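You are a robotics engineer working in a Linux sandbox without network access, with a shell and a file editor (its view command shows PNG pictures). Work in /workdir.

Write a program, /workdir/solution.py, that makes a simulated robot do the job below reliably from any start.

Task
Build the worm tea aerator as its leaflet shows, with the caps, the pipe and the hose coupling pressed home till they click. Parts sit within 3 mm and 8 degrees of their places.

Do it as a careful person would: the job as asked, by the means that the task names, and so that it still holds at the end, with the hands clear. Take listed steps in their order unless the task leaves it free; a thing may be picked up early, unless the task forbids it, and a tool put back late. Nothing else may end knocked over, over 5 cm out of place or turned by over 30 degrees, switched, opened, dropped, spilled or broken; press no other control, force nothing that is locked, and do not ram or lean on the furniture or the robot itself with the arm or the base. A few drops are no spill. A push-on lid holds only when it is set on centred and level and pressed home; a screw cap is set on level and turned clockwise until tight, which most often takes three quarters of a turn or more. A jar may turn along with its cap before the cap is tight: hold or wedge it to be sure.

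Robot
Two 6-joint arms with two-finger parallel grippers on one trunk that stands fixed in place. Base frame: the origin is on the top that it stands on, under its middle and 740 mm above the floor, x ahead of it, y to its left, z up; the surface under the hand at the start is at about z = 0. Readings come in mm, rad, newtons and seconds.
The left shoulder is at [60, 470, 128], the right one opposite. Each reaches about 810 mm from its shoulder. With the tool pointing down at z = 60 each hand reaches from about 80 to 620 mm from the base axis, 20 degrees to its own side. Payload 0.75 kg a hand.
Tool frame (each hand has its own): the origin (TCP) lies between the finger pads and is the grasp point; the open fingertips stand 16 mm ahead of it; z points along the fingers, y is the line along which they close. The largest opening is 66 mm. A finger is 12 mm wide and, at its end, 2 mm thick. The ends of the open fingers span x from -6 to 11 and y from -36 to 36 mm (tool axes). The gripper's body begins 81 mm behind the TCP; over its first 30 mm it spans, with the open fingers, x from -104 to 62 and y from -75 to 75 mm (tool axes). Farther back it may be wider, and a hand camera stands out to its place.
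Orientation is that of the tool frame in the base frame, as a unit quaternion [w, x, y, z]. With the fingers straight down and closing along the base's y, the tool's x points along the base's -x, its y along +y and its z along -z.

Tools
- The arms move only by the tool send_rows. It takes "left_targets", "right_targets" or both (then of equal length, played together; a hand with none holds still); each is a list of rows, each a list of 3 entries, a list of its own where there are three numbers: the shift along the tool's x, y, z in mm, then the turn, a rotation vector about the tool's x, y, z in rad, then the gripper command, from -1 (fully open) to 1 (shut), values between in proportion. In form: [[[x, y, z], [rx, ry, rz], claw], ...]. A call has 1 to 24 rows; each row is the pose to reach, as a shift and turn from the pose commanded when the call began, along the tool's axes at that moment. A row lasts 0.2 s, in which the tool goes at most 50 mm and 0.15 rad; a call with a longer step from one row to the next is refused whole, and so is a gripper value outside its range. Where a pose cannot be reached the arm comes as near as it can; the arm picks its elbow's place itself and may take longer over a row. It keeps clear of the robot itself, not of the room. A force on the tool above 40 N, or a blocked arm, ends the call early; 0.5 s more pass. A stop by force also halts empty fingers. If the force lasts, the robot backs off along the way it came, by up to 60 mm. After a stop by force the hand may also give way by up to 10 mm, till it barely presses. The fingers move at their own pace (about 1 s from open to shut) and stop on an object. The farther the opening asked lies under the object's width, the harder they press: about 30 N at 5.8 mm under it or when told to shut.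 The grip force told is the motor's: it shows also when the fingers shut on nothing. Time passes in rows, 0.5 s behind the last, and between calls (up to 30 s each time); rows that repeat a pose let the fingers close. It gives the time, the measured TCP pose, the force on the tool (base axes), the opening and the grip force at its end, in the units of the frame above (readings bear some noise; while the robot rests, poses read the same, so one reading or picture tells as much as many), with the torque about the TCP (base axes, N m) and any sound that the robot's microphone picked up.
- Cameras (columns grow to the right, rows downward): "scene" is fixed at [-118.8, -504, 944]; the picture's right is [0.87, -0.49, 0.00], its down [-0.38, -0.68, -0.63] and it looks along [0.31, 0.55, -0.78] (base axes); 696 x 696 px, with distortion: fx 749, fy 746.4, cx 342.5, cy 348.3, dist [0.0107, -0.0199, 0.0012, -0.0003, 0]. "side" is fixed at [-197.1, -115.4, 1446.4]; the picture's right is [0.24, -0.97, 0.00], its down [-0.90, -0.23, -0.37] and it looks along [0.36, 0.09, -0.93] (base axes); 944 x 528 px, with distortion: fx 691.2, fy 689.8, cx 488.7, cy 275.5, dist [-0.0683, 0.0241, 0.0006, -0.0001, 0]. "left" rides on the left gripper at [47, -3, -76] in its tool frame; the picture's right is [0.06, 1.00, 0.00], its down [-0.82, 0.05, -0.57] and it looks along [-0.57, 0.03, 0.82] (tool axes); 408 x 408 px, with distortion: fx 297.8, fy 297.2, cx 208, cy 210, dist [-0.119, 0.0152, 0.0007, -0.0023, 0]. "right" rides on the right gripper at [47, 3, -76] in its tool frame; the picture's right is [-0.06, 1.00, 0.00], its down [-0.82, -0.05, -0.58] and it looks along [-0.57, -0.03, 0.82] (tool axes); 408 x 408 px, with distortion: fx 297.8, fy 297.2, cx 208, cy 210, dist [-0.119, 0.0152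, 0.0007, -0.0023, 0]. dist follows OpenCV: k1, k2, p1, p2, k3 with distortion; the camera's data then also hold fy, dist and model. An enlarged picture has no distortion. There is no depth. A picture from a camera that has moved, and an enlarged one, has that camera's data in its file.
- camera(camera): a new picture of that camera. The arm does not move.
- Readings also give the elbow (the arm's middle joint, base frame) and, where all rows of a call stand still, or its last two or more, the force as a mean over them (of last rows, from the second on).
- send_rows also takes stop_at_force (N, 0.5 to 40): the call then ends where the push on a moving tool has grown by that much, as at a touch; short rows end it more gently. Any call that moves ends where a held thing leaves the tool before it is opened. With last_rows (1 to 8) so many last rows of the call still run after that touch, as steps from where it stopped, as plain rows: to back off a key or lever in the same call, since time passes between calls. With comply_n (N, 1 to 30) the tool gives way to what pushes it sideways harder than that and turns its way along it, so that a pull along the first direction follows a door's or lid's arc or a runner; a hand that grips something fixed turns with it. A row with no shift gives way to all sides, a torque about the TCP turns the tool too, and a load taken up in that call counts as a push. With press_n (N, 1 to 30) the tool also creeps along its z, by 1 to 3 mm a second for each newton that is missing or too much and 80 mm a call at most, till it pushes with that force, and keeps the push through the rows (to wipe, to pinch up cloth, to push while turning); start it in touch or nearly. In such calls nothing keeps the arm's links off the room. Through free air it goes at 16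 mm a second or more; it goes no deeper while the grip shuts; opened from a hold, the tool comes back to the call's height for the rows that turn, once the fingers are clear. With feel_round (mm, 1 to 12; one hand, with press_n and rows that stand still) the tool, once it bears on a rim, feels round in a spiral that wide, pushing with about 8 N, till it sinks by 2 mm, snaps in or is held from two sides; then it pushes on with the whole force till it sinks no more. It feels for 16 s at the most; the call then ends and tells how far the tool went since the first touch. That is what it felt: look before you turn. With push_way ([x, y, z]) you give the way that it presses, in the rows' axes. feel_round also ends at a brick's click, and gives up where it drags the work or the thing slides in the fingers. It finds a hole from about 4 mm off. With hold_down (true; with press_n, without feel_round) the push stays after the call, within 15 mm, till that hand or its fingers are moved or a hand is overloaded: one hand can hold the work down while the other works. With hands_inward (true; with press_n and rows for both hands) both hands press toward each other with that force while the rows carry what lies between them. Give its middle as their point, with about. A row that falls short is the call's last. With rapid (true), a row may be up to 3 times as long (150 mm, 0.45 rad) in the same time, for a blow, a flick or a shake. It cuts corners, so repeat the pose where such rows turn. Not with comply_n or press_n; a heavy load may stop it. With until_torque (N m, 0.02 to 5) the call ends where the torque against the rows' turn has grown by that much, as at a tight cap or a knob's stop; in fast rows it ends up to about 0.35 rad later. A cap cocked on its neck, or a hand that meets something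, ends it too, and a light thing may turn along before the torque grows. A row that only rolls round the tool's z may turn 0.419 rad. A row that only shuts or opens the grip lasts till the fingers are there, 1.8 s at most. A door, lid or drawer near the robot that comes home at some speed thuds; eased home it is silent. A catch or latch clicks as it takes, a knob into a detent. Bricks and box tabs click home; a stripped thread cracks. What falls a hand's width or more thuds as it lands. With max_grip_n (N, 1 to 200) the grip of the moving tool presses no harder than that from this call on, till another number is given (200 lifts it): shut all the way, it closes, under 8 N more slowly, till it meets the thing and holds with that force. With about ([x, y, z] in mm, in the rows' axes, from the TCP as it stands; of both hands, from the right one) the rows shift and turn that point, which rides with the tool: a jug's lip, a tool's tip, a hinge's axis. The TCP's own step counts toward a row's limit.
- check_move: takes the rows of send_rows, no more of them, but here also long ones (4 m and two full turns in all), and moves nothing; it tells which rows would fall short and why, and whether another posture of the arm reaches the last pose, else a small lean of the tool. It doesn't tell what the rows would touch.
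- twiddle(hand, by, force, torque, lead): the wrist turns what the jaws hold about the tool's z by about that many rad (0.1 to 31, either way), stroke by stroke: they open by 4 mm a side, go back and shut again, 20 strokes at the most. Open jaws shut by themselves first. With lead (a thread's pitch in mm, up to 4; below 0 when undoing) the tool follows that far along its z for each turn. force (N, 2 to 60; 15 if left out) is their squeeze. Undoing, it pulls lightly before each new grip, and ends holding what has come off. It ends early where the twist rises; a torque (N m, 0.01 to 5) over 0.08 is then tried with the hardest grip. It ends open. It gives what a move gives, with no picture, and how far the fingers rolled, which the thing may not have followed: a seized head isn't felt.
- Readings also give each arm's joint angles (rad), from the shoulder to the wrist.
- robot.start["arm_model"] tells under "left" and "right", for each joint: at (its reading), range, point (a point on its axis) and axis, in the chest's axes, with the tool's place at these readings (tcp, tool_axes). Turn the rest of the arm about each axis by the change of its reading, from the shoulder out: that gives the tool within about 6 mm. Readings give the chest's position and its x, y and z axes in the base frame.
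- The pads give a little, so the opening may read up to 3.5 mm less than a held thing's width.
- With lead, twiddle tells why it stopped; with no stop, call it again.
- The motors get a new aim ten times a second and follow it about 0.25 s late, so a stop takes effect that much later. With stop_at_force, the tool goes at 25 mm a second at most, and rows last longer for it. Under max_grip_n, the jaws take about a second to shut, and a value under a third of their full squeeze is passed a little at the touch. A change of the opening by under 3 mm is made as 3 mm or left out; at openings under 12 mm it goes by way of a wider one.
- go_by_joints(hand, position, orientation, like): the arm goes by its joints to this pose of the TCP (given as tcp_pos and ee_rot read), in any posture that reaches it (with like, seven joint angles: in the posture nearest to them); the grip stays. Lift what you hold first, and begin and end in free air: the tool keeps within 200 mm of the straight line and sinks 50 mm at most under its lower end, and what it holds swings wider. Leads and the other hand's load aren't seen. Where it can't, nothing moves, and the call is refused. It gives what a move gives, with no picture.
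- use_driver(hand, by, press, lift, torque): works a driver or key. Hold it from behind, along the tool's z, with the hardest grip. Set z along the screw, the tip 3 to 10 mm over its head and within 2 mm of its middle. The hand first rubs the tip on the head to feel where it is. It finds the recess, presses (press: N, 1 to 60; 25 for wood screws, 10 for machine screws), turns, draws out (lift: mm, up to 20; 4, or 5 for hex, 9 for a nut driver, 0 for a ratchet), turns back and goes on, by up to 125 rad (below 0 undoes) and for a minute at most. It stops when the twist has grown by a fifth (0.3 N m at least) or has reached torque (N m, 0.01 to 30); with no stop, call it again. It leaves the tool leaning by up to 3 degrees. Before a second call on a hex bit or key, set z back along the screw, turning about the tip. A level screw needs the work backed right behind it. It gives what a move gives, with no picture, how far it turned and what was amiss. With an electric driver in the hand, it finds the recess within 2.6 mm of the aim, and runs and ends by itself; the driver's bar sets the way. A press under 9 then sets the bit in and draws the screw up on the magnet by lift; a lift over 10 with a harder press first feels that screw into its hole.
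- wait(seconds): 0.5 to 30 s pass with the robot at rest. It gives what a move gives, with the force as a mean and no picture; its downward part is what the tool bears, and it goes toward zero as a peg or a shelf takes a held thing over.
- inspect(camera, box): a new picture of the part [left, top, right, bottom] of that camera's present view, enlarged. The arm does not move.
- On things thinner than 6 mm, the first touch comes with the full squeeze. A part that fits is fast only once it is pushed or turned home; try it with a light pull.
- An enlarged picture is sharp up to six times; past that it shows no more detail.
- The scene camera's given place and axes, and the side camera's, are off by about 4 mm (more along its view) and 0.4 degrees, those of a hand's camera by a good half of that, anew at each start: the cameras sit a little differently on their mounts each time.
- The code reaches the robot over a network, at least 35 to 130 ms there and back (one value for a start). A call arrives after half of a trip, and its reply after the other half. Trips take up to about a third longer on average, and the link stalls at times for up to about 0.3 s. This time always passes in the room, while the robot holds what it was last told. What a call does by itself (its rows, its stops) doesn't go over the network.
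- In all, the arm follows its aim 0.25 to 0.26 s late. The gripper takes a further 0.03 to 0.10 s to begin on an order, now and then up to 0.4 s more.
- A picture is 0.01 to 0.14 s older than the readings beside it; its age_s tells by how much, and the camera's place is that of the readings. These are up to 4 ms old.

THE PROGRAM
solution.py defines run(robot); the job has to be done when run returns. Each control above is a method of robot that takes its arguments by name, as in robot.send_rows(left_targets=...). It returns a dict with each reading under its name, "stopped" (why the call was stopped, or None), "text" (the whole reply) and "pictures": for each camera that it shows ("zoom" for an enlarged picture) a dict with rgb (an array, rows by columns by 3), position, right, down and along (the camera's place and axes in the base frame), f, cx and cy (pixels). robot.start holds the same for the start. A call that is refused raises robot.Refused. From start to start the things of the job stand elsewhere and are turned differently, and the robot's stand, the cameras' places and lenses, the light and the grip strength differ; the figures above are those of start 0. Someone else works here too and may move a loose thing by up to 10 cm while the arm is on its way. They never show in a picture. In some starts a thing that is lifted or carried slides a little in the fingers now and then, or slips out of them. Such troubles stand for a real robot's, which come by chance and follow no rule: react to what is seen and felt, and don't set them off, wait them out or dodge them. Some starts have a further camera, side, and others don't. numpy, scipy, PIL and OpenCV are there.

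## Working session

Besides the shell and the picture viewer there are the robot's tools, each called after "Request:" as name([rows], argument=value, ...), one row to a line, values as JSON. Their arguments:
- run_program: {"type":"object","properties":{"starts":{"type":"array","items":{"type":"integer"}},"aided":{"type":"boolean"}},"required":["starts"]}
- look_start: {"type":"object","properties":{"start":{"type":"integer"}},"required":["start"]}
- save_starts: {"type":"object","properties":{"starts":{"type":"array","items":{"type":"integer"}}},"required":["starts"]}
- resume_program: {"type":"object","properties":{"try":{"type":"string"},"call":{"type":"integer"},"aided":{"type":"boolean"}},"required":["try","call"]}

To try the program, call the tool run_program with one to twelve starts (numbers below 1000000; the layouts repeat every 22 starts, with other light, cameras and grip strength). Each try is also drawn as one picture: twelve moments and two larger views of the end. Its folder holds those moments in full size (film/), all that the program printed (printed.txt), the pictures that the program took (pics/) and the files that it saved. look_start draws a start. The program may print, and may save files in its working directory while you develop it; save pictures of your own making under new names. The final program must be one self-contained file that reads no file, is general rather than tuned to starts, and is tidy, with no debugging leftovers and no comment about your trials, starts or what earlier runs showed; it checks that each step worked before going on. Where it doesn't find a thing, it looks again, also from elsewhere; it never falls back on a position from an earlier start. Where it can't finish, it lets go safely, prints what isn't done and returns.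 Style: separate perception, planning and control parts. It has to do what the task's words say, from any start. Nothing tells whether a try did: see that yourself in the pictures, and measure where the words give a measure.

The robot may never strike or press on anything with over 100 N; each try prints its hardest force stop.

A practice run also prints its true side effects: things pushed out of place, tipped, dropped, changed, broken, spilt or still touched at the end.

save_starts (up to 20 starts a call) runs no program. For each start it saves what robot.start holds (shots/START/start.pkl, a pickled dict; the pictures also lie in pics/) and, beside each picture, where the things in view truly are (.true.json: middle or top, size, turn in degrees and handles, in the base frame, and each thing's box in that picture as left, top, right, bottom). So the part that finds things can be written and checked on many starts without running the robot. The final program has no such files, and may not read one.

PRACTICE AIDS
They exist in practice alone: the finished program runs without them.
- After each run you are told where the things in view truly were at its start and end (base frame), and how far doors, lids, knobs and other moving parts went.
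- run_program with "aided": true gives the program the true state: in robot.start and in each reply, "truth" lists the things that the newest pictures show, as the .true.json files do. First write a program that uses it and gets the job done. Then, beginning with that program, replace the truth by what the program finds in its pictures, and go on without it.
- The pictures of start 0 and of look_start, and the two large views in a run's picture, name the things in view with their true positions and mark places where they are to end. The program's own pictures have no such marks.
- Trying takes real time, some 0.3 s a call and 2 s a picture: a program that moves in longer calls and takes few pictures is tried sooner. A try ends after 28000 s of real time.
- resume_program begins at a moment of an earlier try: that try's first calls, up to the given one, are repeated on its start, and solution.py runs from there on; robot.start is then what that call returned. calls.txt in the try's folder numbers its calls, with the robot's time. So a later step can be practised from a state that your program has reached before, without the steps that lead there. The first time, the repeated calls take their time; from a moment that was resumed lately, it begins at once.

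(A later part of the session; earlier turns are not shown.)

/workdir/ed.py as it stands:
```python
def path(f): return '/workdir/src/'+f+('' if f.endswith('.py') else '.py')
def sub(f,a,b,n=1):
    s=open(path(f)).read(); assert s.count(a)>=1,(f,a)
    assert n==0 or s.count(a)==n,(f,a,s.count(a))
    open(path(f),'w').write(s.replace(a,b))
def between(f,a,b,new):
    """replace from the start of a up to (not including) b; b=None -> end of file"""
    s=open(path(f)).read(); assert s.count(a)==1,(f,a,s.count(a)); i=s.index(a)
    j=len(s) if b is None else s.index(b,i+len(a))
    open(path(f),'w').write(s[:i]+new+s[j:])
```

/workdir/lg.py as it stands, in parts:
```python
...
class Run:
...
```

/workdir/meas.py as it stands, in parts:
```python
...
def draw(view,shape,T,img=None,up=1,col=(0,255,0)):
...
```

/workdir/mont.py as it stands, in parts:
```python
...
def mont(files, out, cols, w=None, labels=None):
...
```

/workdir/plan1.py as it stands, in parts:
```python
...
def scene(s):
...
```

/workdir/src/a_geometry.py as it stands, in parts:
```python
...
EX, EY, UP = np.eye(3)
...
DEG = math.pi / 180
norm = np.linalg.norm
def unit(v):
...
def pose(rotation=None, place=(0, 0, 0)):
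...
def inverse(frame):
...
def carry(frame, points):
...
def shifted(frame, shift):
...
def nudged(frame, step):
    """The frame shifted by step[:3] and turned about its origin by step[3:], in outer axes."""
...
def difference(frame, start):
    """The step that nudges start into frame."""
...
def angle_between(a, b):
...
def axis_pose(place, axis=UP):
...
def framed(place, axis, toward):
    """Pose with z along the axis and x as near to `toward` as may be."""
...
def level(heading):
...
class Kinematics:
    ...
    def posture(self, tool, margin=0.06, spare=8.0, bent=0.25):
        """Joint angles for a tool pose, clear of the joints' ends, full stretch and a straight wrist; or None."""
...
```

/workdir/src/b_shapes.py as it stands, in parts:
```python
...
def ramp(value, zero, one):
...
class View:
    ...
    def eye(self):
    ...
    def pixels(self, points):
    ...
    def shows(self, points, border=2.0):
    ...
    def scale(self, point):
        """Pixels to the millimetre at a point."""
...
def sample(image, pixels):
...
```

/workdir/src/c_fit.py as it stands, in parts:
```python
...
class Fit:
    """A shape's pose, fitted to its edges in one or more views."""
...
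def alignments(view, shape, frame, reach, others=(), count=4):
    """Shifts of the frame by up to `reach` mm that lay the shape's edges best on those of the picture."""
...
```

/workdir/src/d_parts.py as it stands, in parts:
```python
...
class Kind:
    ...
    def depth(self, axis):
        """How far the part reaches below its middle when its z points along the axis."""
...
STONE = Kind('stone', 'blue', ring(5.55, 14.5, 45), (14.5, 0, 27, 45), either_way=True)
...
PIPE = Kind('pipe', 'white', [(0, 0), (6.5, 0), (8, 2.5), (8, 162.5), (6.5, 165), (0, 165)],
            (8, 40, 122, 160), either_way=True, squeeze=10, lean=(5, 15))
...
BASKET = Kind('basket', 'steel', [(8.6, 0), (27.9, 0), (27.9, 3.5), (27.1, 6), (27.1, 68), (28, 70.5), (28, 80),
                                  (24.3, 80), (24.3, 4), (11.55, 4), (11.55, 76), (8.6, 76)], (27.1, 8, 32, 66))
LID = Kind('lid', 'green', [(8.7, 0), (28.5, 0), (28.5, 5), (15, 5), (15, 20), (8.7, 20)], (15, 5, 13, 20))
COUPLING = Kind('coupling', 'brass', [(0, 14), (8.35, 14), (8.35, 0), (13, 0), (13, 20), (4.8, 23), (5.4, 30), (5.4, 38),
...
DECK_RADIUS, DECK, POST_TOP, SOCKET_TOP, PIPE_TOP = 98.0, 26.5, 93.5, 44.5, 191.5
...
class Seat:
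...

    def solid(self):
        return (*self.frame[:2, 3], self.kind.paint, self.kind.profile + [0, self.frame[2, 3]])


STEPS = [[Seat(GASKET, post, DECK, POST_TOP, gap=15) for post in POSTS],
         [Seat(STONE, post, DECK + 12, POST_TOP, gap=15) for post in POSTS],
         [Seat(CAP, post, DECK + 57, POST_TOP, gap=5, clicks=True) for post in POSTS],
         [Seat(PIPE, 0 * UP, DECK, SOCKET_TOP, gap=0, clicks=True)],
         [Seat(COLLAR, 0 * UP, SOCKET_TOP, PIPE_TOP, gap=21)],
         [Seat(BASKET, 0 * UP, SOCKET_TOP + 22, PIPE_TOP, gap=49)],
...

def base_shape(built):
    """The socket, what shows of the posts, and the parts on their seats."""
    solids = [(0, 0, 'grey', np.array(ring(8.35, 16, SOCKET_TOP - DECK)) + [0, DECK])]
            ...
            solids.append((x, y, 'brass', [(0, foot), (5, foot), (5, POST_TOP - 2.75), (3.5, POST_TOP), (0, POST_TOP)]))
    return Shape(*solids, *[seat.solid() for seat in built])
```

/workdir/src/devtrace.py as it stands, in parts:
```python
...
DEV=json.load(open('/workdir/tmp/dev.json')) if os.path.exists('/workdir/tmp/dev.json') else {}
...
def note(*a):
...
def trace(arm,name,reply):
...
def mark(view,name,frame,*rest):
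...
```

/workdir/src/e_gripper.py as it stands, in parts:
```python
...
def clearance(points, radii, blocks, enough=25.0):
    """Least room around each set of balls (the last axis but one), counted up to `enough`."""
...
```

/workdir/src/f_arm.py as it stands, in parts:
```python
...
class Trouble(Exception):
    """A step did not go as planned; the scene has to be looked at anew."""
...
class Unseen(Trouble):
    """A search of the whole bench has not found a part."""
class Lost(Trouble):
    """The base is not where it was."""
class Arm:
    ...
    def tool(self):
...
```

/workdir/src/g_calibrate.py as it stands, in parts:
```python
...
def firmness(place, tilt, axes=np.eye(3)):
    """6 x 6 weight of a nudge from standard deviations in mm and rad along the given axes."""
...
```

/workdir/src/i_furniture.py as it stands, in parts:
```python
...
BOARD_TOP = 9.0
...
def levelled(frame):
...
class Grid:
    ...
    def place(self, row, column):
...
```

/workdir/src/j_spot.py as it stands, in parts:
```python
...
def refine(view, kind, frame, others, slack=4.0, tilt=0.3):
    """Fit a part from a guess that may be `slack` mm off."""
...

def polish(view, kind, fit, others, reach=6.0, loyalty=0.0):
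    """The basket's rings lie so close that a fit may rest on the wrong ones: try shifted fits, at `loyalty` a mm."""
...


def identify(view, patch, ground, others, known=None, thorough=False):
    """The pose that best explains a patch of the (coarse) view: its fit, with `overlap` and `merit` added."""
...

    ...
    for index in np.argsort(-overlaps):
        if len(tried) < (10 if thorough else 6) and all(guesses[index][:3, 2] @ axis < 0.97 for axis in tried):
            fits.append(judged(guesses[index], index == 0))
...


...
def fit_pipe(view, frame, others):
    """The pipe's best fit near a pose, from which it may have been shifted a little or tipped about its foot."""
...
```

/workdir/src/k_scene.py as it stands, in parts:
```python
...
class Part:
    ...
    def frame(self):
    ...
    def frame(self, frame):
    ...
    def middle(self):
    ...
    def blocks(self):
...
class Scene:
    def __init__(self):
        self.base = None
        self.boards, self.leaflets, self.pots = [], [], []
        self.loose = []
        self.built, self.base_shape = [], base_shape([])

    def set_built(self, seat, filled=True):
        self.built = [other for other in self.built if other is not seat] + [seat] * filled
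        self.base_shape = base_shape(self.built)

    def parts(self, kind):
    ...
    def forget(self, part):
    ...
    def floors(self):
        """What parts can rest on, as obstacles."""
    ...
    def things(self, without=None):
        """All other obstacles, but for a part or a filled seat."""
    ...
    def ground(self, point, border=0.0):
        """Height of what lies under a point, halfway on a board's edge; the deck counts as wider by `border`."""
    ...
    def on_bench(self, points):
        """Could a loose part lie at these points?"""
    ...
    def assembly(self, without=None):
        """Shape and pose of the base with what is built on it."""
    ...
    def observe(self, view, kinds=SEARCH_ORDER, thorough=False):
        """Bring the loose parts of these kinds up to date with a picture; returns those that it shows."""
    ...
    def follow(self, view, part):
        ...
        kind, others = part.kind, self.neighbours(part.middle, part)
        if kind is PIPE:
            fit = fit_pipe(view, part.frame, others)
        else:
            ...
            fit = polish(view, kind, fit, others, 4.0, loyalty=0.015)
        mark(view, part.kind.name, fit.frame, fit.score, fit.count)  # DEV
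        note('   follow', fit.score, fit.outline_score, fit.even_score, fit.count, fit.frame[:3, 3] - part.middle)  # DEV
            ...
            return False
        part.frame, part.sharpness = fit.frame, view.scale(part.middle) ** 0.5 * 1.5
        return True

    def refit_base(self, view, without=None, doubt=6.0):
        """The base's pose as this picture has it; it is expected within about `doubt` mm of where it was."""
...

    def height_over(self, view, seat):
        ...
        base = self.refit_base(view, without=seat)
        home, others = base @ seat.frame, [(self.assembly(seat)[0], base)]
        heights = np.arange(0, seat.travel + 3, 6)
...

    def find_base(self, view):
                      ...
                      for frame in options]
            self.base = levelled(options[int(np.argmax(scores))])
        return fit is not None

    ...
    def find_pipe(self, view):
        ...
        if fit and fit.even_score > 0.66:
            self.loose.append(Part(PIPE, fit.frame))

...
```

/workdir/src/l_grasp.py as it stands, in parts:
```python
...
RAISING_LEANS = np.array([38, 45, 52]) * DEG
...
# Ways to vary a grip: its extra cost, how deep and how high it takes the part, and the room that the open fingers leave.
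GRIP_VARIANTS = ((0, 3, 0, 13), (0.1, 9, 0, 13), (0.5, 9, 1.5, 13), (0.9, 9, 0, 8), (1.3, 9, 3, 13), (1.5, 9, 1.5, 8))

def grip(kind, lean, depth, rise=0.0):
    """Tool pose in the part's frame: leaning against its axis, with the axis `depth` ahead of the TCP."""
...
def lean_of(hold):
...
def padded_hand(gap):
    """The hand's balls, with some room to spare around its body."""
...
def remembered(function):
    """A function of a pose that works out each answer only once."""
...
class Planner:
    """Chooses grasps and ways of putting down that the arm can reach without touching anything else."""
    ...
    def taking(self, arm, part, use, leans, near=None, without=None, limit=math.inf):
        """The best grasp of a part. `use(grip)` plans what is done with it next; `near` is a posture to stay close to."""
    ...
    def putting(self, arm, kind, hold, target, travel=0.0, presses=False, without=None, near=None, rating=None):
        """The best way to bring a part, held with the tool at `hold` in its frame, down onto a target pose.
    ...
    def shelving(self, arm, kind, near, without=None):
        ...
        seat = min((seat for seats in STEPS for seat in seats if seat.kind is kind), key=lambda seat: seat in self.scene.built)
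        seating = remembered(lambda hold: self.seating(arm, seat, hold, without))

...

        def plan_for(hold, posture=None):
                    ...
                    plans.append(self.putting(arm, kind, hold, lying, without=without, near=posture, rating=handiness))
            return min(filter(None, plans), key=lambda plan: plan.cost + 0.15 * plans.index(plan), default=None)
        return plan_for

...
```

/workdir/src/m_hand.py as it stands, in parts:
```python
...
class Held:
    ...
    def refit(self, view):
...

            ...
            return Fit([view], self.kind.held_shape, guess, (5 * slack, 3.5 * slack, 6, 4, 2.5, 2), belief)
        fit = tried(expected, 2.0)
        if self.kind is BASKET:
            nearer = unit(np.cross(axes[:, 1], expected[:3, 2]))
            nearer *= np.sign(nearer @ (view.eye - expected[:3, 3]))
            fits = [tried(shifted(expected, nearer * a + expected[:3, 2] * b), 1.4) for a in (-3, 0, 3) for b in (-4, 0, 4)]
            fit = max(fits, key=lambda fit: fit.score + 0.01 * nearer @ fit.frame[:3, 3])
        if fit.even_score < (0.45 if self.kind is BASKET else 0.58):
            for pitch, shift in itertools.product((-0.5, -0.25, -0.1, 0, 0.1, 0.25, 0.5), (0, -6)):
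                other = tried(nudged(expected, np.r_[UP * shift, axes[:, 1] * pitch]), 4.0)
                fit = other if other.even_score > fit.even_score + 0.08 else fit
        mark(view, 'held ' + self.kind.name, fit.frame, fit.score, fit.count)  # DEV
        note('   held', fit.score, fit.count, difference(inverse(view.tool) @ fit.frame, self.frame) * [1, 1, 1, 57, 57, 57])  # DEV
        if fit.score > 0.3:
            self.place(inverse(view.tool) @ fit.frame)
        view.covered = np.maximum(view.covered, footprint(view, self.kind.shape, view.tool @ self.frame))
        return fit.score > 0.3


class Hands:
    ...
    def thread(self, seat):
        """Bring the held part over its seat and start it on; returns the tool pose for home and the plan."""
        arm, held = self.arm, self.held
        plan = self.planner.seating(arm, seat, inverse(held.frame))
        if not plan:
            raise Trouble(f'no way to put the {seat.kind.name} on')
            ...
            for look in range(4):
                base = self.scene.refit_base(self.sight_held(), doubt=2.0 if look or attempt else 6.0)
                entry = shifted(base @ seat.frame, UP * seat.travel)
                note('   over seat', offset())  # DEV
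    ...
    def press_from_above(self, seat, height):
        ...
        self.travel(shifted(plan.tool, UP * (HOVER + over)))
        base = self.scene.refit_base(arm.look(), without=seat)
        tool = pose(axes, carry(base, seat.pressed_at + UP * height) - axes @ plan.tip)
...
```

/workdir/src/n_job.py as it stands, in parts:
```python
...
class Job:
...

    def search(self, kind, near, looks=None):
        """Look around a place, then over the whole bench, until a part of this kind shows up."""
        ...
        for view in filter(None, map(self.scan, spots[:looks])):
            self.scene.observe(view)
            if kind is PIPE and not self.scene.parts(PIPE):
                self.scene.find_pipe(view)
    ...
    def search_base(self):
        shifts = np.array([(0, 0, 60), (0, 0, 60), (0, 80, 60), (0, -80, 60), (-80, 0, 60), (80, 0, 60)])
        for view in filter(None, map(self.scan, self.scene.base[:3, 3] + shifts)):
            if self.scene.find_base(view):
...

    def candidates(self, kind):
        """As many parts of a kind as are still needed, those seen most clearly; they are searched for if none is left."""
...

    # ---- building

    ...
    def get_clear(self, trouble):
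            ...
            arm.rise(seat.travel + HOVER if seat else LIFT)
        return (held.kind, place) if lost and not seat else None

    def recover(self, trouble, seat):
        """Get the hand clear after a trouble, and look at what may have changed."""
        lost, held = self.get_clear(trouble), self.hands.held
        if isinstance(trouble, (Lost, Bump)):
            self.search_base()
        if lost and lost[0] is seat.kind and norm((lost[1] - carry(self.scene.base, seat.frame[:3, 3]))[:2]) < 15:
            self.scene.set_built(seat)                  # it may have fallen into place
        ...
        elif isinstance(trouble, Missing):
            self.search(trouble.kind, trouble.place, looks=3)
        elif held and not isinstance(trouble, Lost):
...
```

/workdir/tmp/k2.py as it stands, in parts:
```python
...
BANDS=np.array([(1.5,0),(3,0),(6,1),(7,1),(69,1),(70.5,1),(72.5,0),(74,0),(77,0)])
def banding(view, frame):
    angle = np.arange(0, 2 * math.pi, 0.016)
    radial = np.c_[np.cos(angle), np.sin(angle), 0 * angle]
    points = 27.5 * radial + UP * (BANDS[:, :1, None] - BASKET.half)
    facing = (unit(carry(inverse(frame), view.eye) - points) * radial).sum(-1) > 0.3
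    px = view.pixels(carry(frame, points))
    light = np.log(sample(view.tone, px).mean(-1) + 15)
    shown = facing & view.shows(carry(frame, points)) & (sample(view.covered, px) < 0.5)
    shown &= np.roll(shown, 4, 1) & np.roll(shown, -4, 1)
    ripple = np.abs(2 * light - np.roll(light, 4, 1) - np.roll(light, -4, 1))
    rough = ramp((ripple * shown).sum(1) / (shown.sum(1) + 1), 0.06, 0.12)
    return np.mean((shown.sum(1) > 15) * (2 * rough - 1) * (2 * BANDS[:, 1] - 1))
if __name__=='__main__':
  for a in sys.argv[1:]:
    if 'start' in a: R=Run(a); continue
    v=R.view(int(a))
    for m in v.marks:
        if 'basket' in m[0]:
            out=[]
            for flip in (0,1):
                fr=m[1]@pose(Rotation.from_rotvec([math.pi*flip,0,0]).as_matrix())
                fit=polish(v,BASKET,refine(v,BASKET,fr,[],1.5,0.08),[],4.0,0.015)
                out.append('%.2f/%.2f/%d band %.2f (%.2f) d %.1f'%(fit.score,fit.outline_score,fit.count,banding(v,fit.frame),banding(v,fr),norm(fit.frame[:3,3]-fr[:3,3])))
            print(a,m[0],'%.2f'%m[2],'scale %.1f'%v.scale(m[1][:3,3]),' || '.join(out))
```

```bash
cd /workdir; cat > tmp/e1.py <<'E'
from ed import *
sub('d_parts',"""(24.3, 80), (24.3, 4), (11.55, 4), (11.55, 76), (8.6, 76)], (27.1, 8, 32, 66))
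""","""(24.3, 80), (24.3, 4), (11.55, 4), (11.55, 76), (8.6, 76)], (27.1, 8, 21, 66), lean=(20, 16))
BASKET_WALL = np.array([(1.5, -1), (3, -1), (6, 1), (7, 1), (69, 1), (70.5, 1), (72.5, -1), (74, -1), (77, -1)])   # z, mesh or band
""")
sub('d_parts',"""    def solid(self):
        return (*self.frame[:2, 3], self.kind.paint, self.kind.profile + [0, self.frame[2, 3]])
""","""    def solid(self, height=0.0):
        return (*self.frame[:2, 3], self.kind.paint, self.kind.profile + [0, self.frame[2, 3] + height])
""")
sub('d_parts','''def base_shape(built):
    """The socket, what shows of the posts, and the parts on their seats."""''','''def base_shape(built, proud=None, height=0.0):
    """The socket, what shows of the posts, and the parts on their seats; the `proud` one stands `height` above it."""''')
sub('d_parts',"*[seat.solid() for seat in built])","*[seat.solid(height * (seat is proud)) for seat in built])")

between('j_spot','def polish(','def identify(','''def banding(view, frame):
    """How well the basket's mesh and its plain bands, narrow below and wide above, show where this pose has them."""
    angle = np.arange(0, 2 * math.pi, 0.016)
    radial = np.c_[np.cos(angle), np.sin(angle), 0 * angle]
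    points = 27.5 * radial + UP * (BASKET_WALL[:, :1, None] - BASKET.half)
    px = view.pixels(carry(frame, points))
    shown = (unit(carry(inverse(frame), view.eye) - points) * radial).sum(-1) > 0.3
    shown &= view.shows(carry(frame, points)) & (sample(view.covered, px) < 0.5)
    shown &= np.roll(shown, 4, 1) & np.roll(shown, -4, 1)
    light = np.log(sample(view.tone, px).mean(-1) + 15)
    ripple = np.abs(2 * light - np.roll(light, 4, 1) - np.roll(light, -4, 1))
    rough = ramp((ripple * shown).sum(1) / (shown.sum(1) + 1), 0.06, 0.12)
    return np.mean((shown.sum(1) > 15) * (2 * rough - 1) * BASKET_WALL[:, 1])


def basket_score(view, fit):
    return fit.score + 0.25 * banding(view, fit.frame) * (view.scale(fit.frame[:3, 3]) > 1.9)


def polish(view, kind, fit, others, reach=6.0, loyalty=0.0):
    """The basket's rings lie so close that a fit may rest on the wrong ones: try shifted fits, at `loyalty` a mm."""
    start = fit.frame
    for _ in range(2 if kind is BASKET else 0):
        fits = [refine(view, kind, frame, others, 1.5, 0.1) for frame in alignments(view, kind.shape, fit.frame, reach, others)]
        fit = max([fit] + fits, key=lambda fit: basket_score(view, fit) - loyalty * norm(fit.frame[:3, 3] - start[:3, 3]))
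    return fit


def fit_basket(view, frame, others):
    """The basket's best fit near a pose; unless it stands upright, its ends may have been mistaken for each other."""
    guesses = [frame] + [axis_pose(frame[:3, 3], -frame[:3, 2])] * int(frame[2, 2] < 0.7)
    fits = [polish(view, BASKET, refine(view, BASKET, guess, others, 1.5, 0.08), others, 4.0, loyalty=0.015) for guess in guesses]
    return max(fits, key=lambda fit: basket_score(view, fit))


''')
sub('j_spot',"if len(tried) < (10 if thorough else 6) and all(","if (thorough or len(tried) < 6) and all(")

between('k_scene',"        if kind is PIPE:\n            fit = fit_pipe(view, part.frame, others)","        mark(view, part.kind.name","""        if kind in (PIPE, BASKET):
            fit = (fit_pipe if kind is PIPE else fit_basket)(view, part.frame, others)
        else:
            fit = refine(view, kind, part.frame, others, 4.0, tilt=0.08)
""")
sub('k_scene',"""        part.frame, part.sharpness = fit.frame, view.scale(part.middle) ** 0.5 * 1.5
        return True
""","""        part.frame = self.bedded(view, fit.frame) if kind is PIPE else fit.frame
        part.sharpness = view.scale(part.middle) ** 0.5 * 1.5
        return True

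    def bedded(self, view, frame):
        \"\"\"The pipe's pose; if it lies, its ends are moved along their lines of sight till it rests as low as it can.\"\"\"
        if abs(frame[2, 2]) > 0.6:
            return frame
        ends = carry(frame, [PIPE.mouth, -PIPE.mouth]) - view.eye
        heights = PIPE.radius + np.array(sorted(itertools.product(np.arange(0, 70, 1.5), repeat=2), key=sum))
        ends = view.eye + ends * ((heights - view.eye[2]) / ends[:, 2])[..., None]
        undersides = np.linspace(ends[:, 0], ends[:, 1], 25, axis=1) - UP * (PIPE.radius - 0.5)
        first, second = ends[np.argmax(clearance(undersides, 0.0, self.floors(), enough=1.0) > 0)]
        return axis_pose((first + second) / 2, second - first)
""")
between('k_scene',"    def refit_base(","        home, others = base","""    def refit_base(self, view, shape=None, doubt=6.0):
        \"\"\"The base's pose as this picture has it; it is expected within about `doubt` mm of where it was.\"\"\"
        shape = shape or self.base_shape
        first = float(np.clip(5 * view.scale(self.base[:3, 3] + UP * 70), 5, 20))
        belief = (self.base, firmness([doubt, doubt, 1.5], [0.006, 0.006, 0.008]))
        fit = Fit([view], shape, self.base, (first, first, 0.7 * first, 0.45 * first, 3, 2, 2), belief)
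        mark(view, 'base', fit.frame, fit.score, fit.count, shape)  # DEV
        note('   base', fit.score, fit.count, difference(fit.frame, self.base) * [1, 1, 1, 57, 57, 57])  # DEV
        if fit.score > 0.45 and fit.count >= 20:
            self.base = levelled(fit.frame)
            return fit.frame
        if self.base_checks < 1 + (fit.score < 0.3):
            raise Lost('the base is not where it was')
        return self.base

    def height_over(self, view, seat):
        \"\"\"How far a part stands above its seat in this picture, or None if it does not show on its post or socket.\"\"\"
        base = self.refit_base(view, self.assembly(seat)[0])
""")
sub('k_scene',"""        self.base = None
        self.boards""","""        self.base = None
        self.base_checks = 0            # wide looks in a row that have found it in its place after a doubt
        self.boards""")
sub('k_scene',"""            self.base = levelled(options[int(np.argmax(scores))])
        return fit is not None""","""            found = levelled(options[int(np.argmax(scores))])
            stayed = norm(difference(found, self.base) / [5, 5, 5, 1, 1, 0.07]) < 1
            self.base, self.base_checks = found, stayed * (self.base_checks + 1)
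        return fit is not None""")
sub('k_scene',"""        self.base_shape = base_shape(self.built)
""","""        self.base_shape, self.base_checks = base_shape(self.built), 0
""")
sub('k_scene',"self.loose.append(Part(PIPE, fit.frame))","self.loose.append(Part(PIPE, self.bedded(view, fit.frame)))")

between('m_hand',"        if self.kind is BASKET:\n            nearer","        mark(view, 'held '","""        if self.kind is BASKET:
            nearer = unit(np.cross(axes[:, 1], expected[:3, 2]))
            fits = [tried(shifted(expected, nearer * a + expected[:3, 2] * b), 1.4) for a in (-3, 0, 3) for b in (-4, 0, 4)]
            fit = max(fits, key=rating)
        if rating(fit) < 0.6:
            for shift, pitch in itertools.product((0, -6, -12, -18, -26), (0, -0.1, 0.1, -0.25, 0.25, -0.5, 0.5)):
                other = tried(nudged(expected, np.r_[UP * shift, axes[:, 1] * pitch]), 4.0)
                fit = other if rating(other) > rating(fit) + 0.08 and other.count > 40 else fit
""")
sub('m_hand',"""        fit = tried(expected, 2.0)
""","""
        def rating(fit):
            return basket_score(view, fit) if self.kind is BASKET else fit.even_score
        fit = tried(expected, 2.0)
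""")
sub('m_hand',"""        if fit.score > 0.3:
            self.place(""","""        shows = max(fit.score, rating(fit)) > 0.42
        if shows:
            self.place(""")
sub('m_hand',"        return fit.score > 0.3\n","        return shows\n")
sub('m_hand',"""        arm, held = self.arm, self.held
        plan = self.planner.seating(arm, seat, inverse(held.frame))
""","""        arm, held, planned = self.arm, self.held, self.held.frame
        plan = self.planner.seating(arm, seat, inverse(planned))
""")
sub('m_hand',"""                base = self.scene.refit_base(self.sight_held(), doubt=2.0 if look or attempt else 6.0)
""","""                view = self.sight_held()
                if norm(difference(held.frame, planned) / [9, 9, 9, 0.2, 0.2, 0.2]) > 1:
                    raise Trouble(f'the {seat.kind.name} has slid in the fingers')
                base = self.scene.refit_base(view, doubt=2.0 if look or attempt else 6.0)
""")
sub('m_hand',"self.scene.refit_base(arm.look(), without=seat)","self.scene.refit_base(arm.look(), base_shape(self.scene.built, seat, height))")

between('l_grasp',"        seating = remembered(lambda hold: self.seating","            return min(filter(None, plans)","""
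        def standing(hold, spot, posture=None):
            return self.putting(arm, kind, hold, pose(None, spot + UP * kind.half), without=without, near=posture)

        @remembered
        def onward(hold):
            \"\"\"What follows when the part is taken from lying: the pipe is stood up, all else goes on its seat.\"\"\"
            return standing(hold, spots[0]) if kind is PIPE else self.seating(arm, seat, hold, without)

        @remembered
        def handiness(frame):
            around = self.things(arm, without) + self.scene.floors()[1:]
            if clearance(carry(frame, kind.balls[None, :, :3]), kind.balls[:, 3], around)[0] < 5:
                return math.inf
            plan = self.taking(arm, Part(kind, frame), onward, RAISING_LEANS, without=without)
            return 0.5 + plan.cost if plan else math.inf

        def plan_for(hold, posture=None):
            lean, plans = lean_of(hold), []
            for spot in spots:
                if abs(lean) < 62 * DEG:
                    plans.append(standing(hold, spot, posture))
                if 28 * DEG < abs(lean) < 152 * DEG and not any(plans):
                    lying = framed(spot + UP * kind.radius, EX, -UP * np.sign(lean))
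                    plans.append(self.putting(arm, kind, hold, lying, without=without, near=posture, rating=handiness))
""")

between('n_job',"    def search(self, kind, near","            self.scene.observe(view)\n            if kind is PIPE","""    def search(self, kind, places, looks=None):
        \"\"\"Look twice at each of some places, then over the whole bench, until a part of this kind shows up.\"\"\"
        known = self.scene.parts(kind)
        spots = [place * [1, 1, 0] + UP * 10 for place in places] * 2
        spots += sorted(SEARCH_SPOTS, key=lambda spot: norm(spot - places[0]))
        for view in filter(None, map(self.scan, spots[:looks])):
""")
between('n_job',"    def candidates(","    # ---- building","""    def clearest(self, kind):
        \"\"\"As many parts of a kind as are still needed: those seen most clearly, but none that has failed too often.\"\"\"
        parts = sorted((part for part in self.scene.parts(kind) if part.failures < 5), key=lambda part: -part.sharpness)
        return parts[:sum(seat.kind is kind for seat in self.to_do)]

    def candidates(self, kind):
        \"\"\"The parts to choose from. If none is left, the search begins with those that may have been misread.\"\"\"
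        if not self.clearest(kind):
            doubtful = [part for part in self.scene.loose if part not in self.clearest(part.kind)]
            for part in doubtful:
                self.scene.forget(part)
            self.search(kind, [part.middle for part in doubtful] + [self.scene.base[:3, 3]])
        if not self.clearest(kind):
            raise Unseen(f'no {kind.name} is to be seen')
        return self.clearest(kind)

""")
sub('n_job',"return (held.kind, place) if","return (held.kind, [place]) if")
sub('n_job',"norm((lost[1] - carry","norm((lost[1][0] - carry")
sub('n_job',"self.search(trouble.kind, trouble.place, looks=3)","self.search(trouble.kind, [trouble.place], looks=3)")
E
python3 tmp/e1.py 2>&1 || PYTHONPATH=. python3 tmp/e1.py; python3 build.py
```

```text
2919 lines
```

```bash
cd /workdir; cat > tmp/e2.py <<'E'
from ed import *
sub('k_scene',"        if self.base_checks < 1 + (fit.score < 0.3):","        if fit.count >= 20 and self.base_checks < 1 + (fit.score < 0.3):")
between('n_job',"        for view in filter(None, map(self.scan, self.scene.base[:3, 3] + shifts))","    def clearest","""        return any(map(self.scene.find_base, filter(None, map(self.scan, self.scene.base[:3, 3] + shifts))))

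""")
sub('n_job',"""        lost, held = self.get_clear(trouble), self.hands.held
        if isinstance(trouble, (Lost, Bump)):
            self.search_base()
""","""        lost = self.get_clear(trouble)
        if isinstance(trouble, (Lost, Bump)) and not self.search_base() and self.hands.held:
            self.hands.set_down()                       # it blocks the view
            self.search_base()
        held = self.hands.held
""")
E
PYTHONPATH=. python3 tmp/e2.py; python3 build.py
cat > tmp/k4.py <<'E'
import sys; sys.path.insert(0,'/workdir')
from lg import *
import m_hand,k_scene,time
m_hand.note=lambda *a:None
R=Run('019_start49'); 
tr=[l for l in open(R.dir+'/trace.txt')]
v=R.view(60); m=[m for m in v.marks if 'held' in m[0]][0]
h=Held(STONE,inverse(grip(STONE,20*DEG,3))); f0=h.frame; t=time.time(); print(h.refit(v),difference(h.frame,f0)*[1,1,1,57,57,57],time.time()-t)
im=v.rgb.copy(); draw(v,STONE.shape,v.tool@h.frame,im,1); out=[im]
R=Run('019_start36')
h=Held(BASKET,inverse(R.view(112).tool)@R.view(112).marks[0][1]); f0=h.frame
for i in range(112,130):
    v=R.view(i); t=time.time(); ok=h.refit(v); print(i,ok,difference(h.frame,f0)*[1,1,1,57,57,57],'%.1f'%(time.time()-t))
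mont(out,'tmp/m.png',4,408,['']*len(out))
E
python3 tmp/k4.py; (time python3 plan1.py 0 2 14 4) 2>&1 | sed 's/gask.*coll/coll/'; ls tmp/scene*
```

```text
2919 lines
True [11.74  0.47 22.47 -1.25  9.32  0.57] 0.43901658058166504
112 True [ 0.01  0.03 -0.01 -0.02 -0.    0.02] 0.2
113 True [-0.01  0.08 -0.02 -0.13  0.03  0.1 ] 0.2
114 True [-0.03  0.08 -0.09  0.06 -0.24 -0.05] 0.2
115 True [-0.01  0.24 -0.18  0.11 -0.42 -0.09] 0.2
116 True [ 0.21  0.55 -0.43  0.4  -1.22 -0.32] 0.2
117 True [ 0.23  0.65 -0.5   0.42 -1.46 -0.34] 0.2
118 True [-0.12  0.22 -0.1   0.11 -0.36 -0.09] 0.2
119 True [-0.03  0.24 -0.13  0.08 -0.3  -0.06] 0.2
120 True [ 0.04  0.2  -0.1   0.11 -0.24 -0.09] 0.2
121 True [-0.02  0.14 -0.   -0.04  0.02  0.04] 0.2
122 True [ 0.09  0.26 -0.12  0.11 -0.36 -0.09] 0.2
123 True [ 0.13  0.24 -0.12  0.09 -0.23 -0.07] 0.2
124 True [ 0.24  0.15 -0.23 -0.04 -0.59  0.03] 0.2
125 True [ 0.16  0.32 -0.15  0.22 -0.44 -0.18] 0.2
126 True [ 0.1   0.21 -0.09  0.16 -0.23 -0.13] 0.2
127 True [ 0.34  0.42 -0.33  0.37 -0.92 -0.29] 0.2
128 True [ 0.16  0.27 -0.12  0.07 -0.28 -0.05] 0.2
129 True [ 0.2   0.22 -0.12  0.08 -0.15 -0.06] 0.2
0 5s coll: r l30 c0.8 d13 | bask: r l30 c0.7 d0 | lid: r l30 c0.6 d0 | coup: NONE(90)
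2 4s coll: r l30 c1.2 d13 | bask: NONE(177) | lid: r l20 c0.6 d0 | coup: NONE()
14 5s coll: l l30 c1.2 d13 | bask: r l38 c1.4 d0 | lid: r l38 c0.8 d0 | coup: r l45 c3.1 d0
Traceback (most recent call last):
  File "/workdir/plan1.py", line 25, in <module>
    sc,arms=scene(s); P=Planner(sc,arms); t=time.time(); out=[]
            ~~~~~^^^
  File "/workdir/plan1.py", line 6, in scene
    sc,V,arms,t=build(s)
                ~~~~~^^^
  File "/workdir/det.py", line 6, in build
    V,arms,base=survey(RUNS[s]); S=[v for v in V if v.tag in('survey','find')]
                       ~~~~^^^
KeyError: 4

real	0m14.435s
user	0m14.554s
sys	0m0.075s
tmp/scene0.pkl
tmp/scene1.pkl
tmp/scene10.pkl
tmp/scene13.pkl
tmp/scene14.pkl
tmp/scene15.pkl
tmp/scene18.pkl
tmp/scene2.pkl
tmp/scene3.pkl
tmp/scene6.pkl
tmp/scene7.pkl
tmp/scene8.pkl
```

```bash
cd /workdir; cat > tmp/k5.py <<'E'
import sys; sys.path.insert(0,'/workdir')
from plan1 import *
import f_arm; f_arm.note=lambda *a:None
K={st[0].kind.name:st[0].kind for st in STEPS}
s=int(sys.argv[1]); kind=K[sys.argv[2]]; mode=sys.argv[3]; rng=np.random.default_rng(s)
for trial in range(int(sys.argv[4])):
    sc,arms=scene(s); P=Planner(sc,arms)
    for seats in STEPS:
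        if seats[0].kind is kind: break
        for seat in seats: sc.set_built(seat)
        sc.loose=[p for p in sc.loose if p.kind is not seats[0].kind]
    seat=seats[0]; old=sc.parts(kind); src=old[0].middle if old else np.array([300,-300,0.]); sc.loose=[p for p in sc.loose if p.kind is not kind]
    while True:
        u=rng.random(); xy=(u*src+(1-u)*sc.base[:3,3])*[1,1,0]+rng.normal(0,50,3)*[1,1,0]
        axis={'lie':level(rng.random()*7),'down':-UP,'up':UP}[mode]
        g=sc.ground(xy)
        if g not in (0,BOARD_TOP,DECK): continue
        fr=axis_pose(xy+UP*(g+kind.depth(axis)),axis)
        if sc.on_bench(xy) and clearance(carry(fr,kind.balls[None,:,:3])+UP*1.0,kind.balls[:,3],sc.things()+sc.floors())[0]>0: break
    part=Part(kind,fr); sc.loose.append(part); log=[]; t=time.time()
    for step in range(4):
        pl=P.direct([part],seat)
        if pl: log.append('direct %s l%d'%(pl.arm.side[0],round(pl.lean/DEG))); break
        pl=P.staging([part])
        if not pl: log.append('NONE'); break
        sc.forget(part); put=P.shelving(pl.arm,kind,pl.tool[:3,3])(pl.grip,pl.arm.kinematics.posture(pl.tool))
        if not put: log.append('NOPUT'); break
        part=Part(kind,put.tool@inverse(pl.grip)); sc.loose.append(part); log.append('stage %s l%d ->(%d,%d) a%d'%(pl.arm.side[0],round(pl.lean/DEG),*part.middle[:2],round(angle_between(part.axis,UP)/DEG)))
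    print(s,fr[:3,3].round(),'dbase %d'%norm((fr[:3,3]-sc.base[:3,3])[:2]),' | '.join(log),'%.0fs'%(time.time()-t),flush=True)
E
nproc; for s in 0 1 14 8; do timeout 500 python3 tmp/k5.py $s pipe lie 6 > tmp/o$s.txt 2>&1 & done; wait; cat tmp/o{0,1,14,8}.txt
```

```text
2
0 [ 299. -199.   17.] dbase 261 NONE 16s
0 [ 391. -181.   17.] dbase 251 stage r l45 ->(320,-400) a0 | direct r l20 16s
0 [322. -30.  34.] dbase 91 stage r l52 ->(80,-180) a0 | direct r l20 30s
0 [309. 142.  34.] dbase 81 direct l l38 0s
0 [ 356. -212.   17.] dbase 275 NONE 14s
0 [314. -33.  34.] dbase 95 direct r l38 0s
1 [ 416. -294.   17.] dbase 306 stage r l-45 ->(340,-520) a0 | direct r l20 21s
1 [ 489. -229.    8.] dbase 265 NONE 19s
1 [319.  26.  34.] dbase 54 NONE 35s
1 [374. -72.  34.] dbase 81 NONE 18s
1 [ 391. -253.   17.] dbase 262 NONE 9s
1 [ 346. -346.   17.] dbase 355 stage r l45 ->(340,-520) a0 | direct r l20 9s
14 [ 375. -296.   17.] dbase 359 stage r l45 ->(360,-460) a0 | direct r l30 17s
14 [411. -96.  17.] dbase 162 NONE 16s
14 [ 376. -170.   17.] dbase 233 NONE 19s
14 [ 428. -300.   17.] dbase 365 NONE 17s
14 [458.  41.  34.] dbase 81 NONE 21s
14 [415.  40.  34.] dbase 42 NONE 16s
8 [ 363. -283.   17.] dbase 247 NONE 21s
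8 [ 394. -258.   17.] dbase 231 NONE 20s
8 [ 297. -324.   17.] dbase 286 NONE 20s
8 [ 299. -104.   34.] dbase 69 direct r l38 0s
8 [ 302. -279.   17.] dbase 241 NONE 19s
8 [ 277. -119.   34.] dbase 92 direct r l38 0s
```

View /workdir/tmp/m.png

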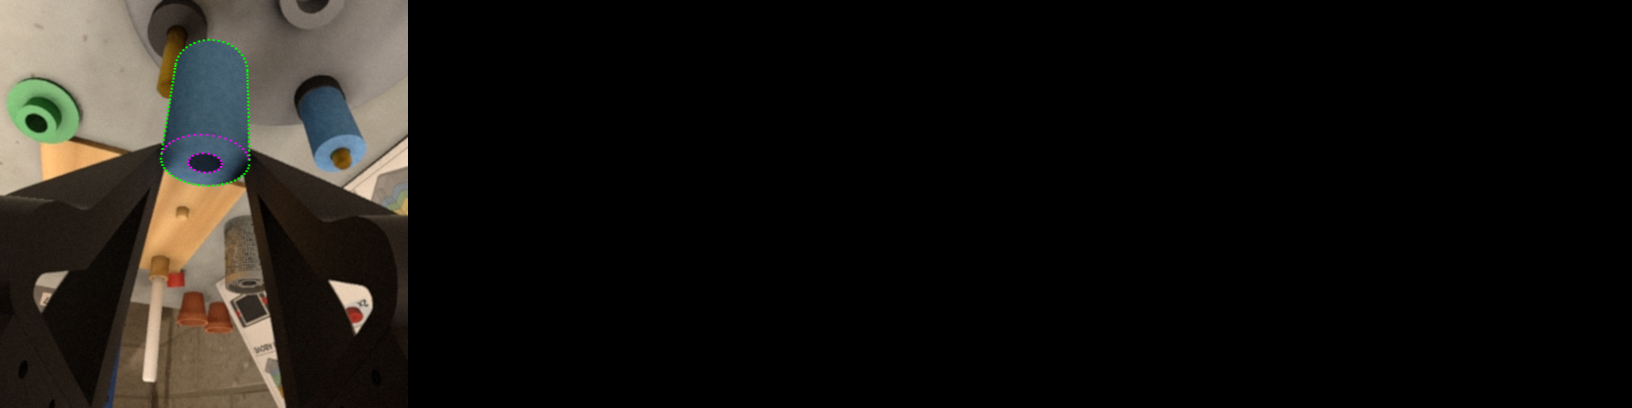

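```bash
cd /workdir; cat > tmp/k6.py <<'E'
import sys; sys.path.insert(0,'/workdir')
from plan1 import *
sc,arms=scene(8); P=Planner(sc,arms); sc.loose=[]
arm=arms[1]
for lean in (45,52,70,90,110):
  for depth in (9,11):
    fr=framed(np.array([200,-200,8.]),EX,-UP); hold=grip(PIPE,lean*DEG,depth); tool=fr@hold
    b=padded_hand(29); print(lean,depth,clearance(carry(tool,b[None,:,:3]),b[:,3],sc.floors()[:1]),clearance(carry(tool,b[None,:,:3]),b[:,3],Part(PIPE,fr).blocks()),end=' ')
    pl=P.shelving(arm,PIPE,np.array([300,-300,0]))(hold); print(pl and (pl.cost,(pl.tool@inverse(hold))[:3,2:].T))
print(P.free_spots(arm,PIPE,np.array([300,-300,0])))
E
python3 tmp/k6.py
```

```text
45 9 [-0.19] [6.62] (np.float64(0.16585229963531292), array([[  -0. ,    0. ,    1. ],
       [ 140. , -180. ,   82.5]]))
45 11 [1.22] [6.55] (np.float64(0.1539476103050391), array([[  -0. ,    0. ,    1. ],
       [ 140. , -180. ,   82.5]]))
52 9 [-0.33] [6.68] (np.float64(0.9659115114989041), array([[   0. ,   -0. ,    1. ],
       [ 140. , -180. ,   82.5]]))
52 11 [1.24] [6.57] (np.float64(0.9797510258936151), array([[   0. ,   -0. ,    1. ],
       [ 140. , -180. ,   82.5]]))
70 9 [-0.2] [6.78] None
70 11 [1.67] [6.68] None
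90 9 [0.73] [6.83] None
90 11 [2.73] [6.74] None
110 9 [-0.23] [6.78] None
110 11 [1.65] [6.68] None
[array([ 140., -180.,    0.]), array([ 320., -500.,    0.]), array([ 140., -100.,    0.])]
```

```bash
cd /workdir; python3 - <<'E'
from ed import *
sub('l_grasp',"GRIP_VARIANTS = ((0, 3, 0, 13), (0.1, 9, 0, 13), (0.5, 9, 1.5, 13), (0.9, 9, 0, 8), (1.3, 9, 3, 13), (1.5, 9, 1.5, 8))",
"""GRIP_VARIANTS = ((0, 3, 0, 13), (0.1, 9, 0, 13), (0.5, 9, 1.5, 13), (0.9, 9, 0, 8), (1.3, 9, 3, 13), (1.5, 9, 1.5, 8),
                 (1.6, 11, 0, 11))""")
E
python3 tmp/k6.py | tail -8;  for s in 0 1 14 8; do timeout 550 python3 tmp/k5.py $s pipe lie 6 > tmp/o$s.txt 2>&1 & done; wait; cat tmp/o{0,1,14,8}.txt
```

```text
90 9 [0.73] [6.83] (np.float64(2.2658522996353128), array([[   0.27,    0.96,    0.  ],
       [ 140.  , -180.  ,    8.  ]]))
90 11 [2.73] [6.74] (np.float64(2.2658522996353128), array([[   0.27,    0.96,    0.  ],
       [ 140.  , -180.  ,    8.  ]]))
110 9 [-0.23] [6.78] None
110 11 [1.65] [6.68] (np.float64(2.7032087683431913), array([[   0.27,    0.96,    0.  ],
       [ 140.  , -180.  ,    8.  ]]))
[array([ 140., -180.,    0.]), array([ 320., -500.,    0.]), array([ 140., -100.,    0.])]
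0 [ 299. -199.   17.] dbase 261 stage r l45 ->(80,-180) a0 | direct r l20 5s
0 [ 391. -181.   17.] dbase 251 stage r l45 ->(320,-400) a0 | direct r l20 7s
0 [322. -30.  34.] dbase 91 stage l l90 ->(120,180) a90 | stage l l45 ->(120,180) a0 | direct l l0 27s
0 [309. 142.  34.] dbase 81 direct l l38 0s
0 [ 356. -212.   17.] dbase 275 stage r l45 ->(320,-400) a0 | direct r l20 6s
0 [314. -33.  34.] dbase 95 direct r l38 0s
1 [ 416. -294.   17.] dbase 306 stage r l-45 ->(340,-520) a0 | direct r l20 7s
1 [ 489. -229.    8.] dbase 265 stage r l90 ->(180,-120) a90 | stage r l45 ->(120,-180) a0 | direct r l20 25s
1 [319.  26.  34.] dbase 54 stage l l45 ->(120,180) a0 | direct l l20 14s
1 [374. -72.  34.] dbase 81 NONE 11s
1 [ 391. -253.   17.] dbase 262 stage r l90 ->(180,-120) a90 | stage r l45 ->(120,-180) a0 | direct r l20 11s
1 [ 346. -346.   17.] dbase 355 stage r l45 ->(340,-520) a0 | direct r l20 3s
14 [ 375. -296.   17.] dbase 359 stage r l45 ->(360,-460) a0 | direct r l30 4s
14 [411. -96.  17.] dbase 162 stage r l90 ->(180,-120) a90 | stage r l45 ->(140,-180) a0 | direct r l30 23s
14 [ 376. -170.   17.] dbase 233 stage r l45 ->(140,-180) a0 | direct r l30 6s
14 [ 428. -300.   17.] dbase 365 stage r l45 ->(360,-460) a0 | direct r l30 8s
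14 [458.  41.  34.] dbase 81 NONE 11s
14 [415.  40.  34.] dbase 42 NONE 7s
8 [ 363. -283.   17.] dbase 247 stage r l45 ->(100,-180) a0 | direct r l10 8s
8 [ 394. -258.   17.] dbase 231 stage r l90 ->(100,-180) a90 | stage r l45 ->(100,-180) a0 | direct r l10 23s
8 [ 297. -324.   17.] dbase 286 stage r l90 ->(100,-180) a90 | stage r l45 ->(100,-180) a0 | direct r l10 20s
8 [ 299. -104.   34.] dbase 69 direct r l38 0s
8 [ 302. -279.   17.] dbase 241 stage r l45 ->(100,-180) a0 | direct r l10 5s
8 [ 277. -119.   34.] dbase 92 direct r l38 0s
```

```bash
cd /workdir; cat > tmp/dev.json <<'E'
{"14":{"steps":[3,4,5,6,7],"faults":[["drop","pipe",0,0.3],["weak","coupling",0]]},
 "35":{"steps":[3,4,5,6,7],"faults":[["drop","basket",0,0.4],["drop","coupling",0,0.5]]},
 "4":{"steps":[3,4,5,6,7],"faults":[["drop","pipe",0,0.7],["drop","coupling",0,0.6],["drop","lid",0,0.9]]},
 "26":{"steps":[3,4,5,6,7],"faults":[["drop","pipe",0,0.55],["drop","basket",0,0.6],["drop","lid",0,0.3]]},
 "28":{"steps":[0,1,2],"faults":[["drop","gasket",1,0.8],["drop","stone",1,0.75],["drop","stone",3,0.4],["drop","cap",0,0.85],["drop","cap",2,0.5]]}}
E
python3 build.py
```

```text
2920 lines
```

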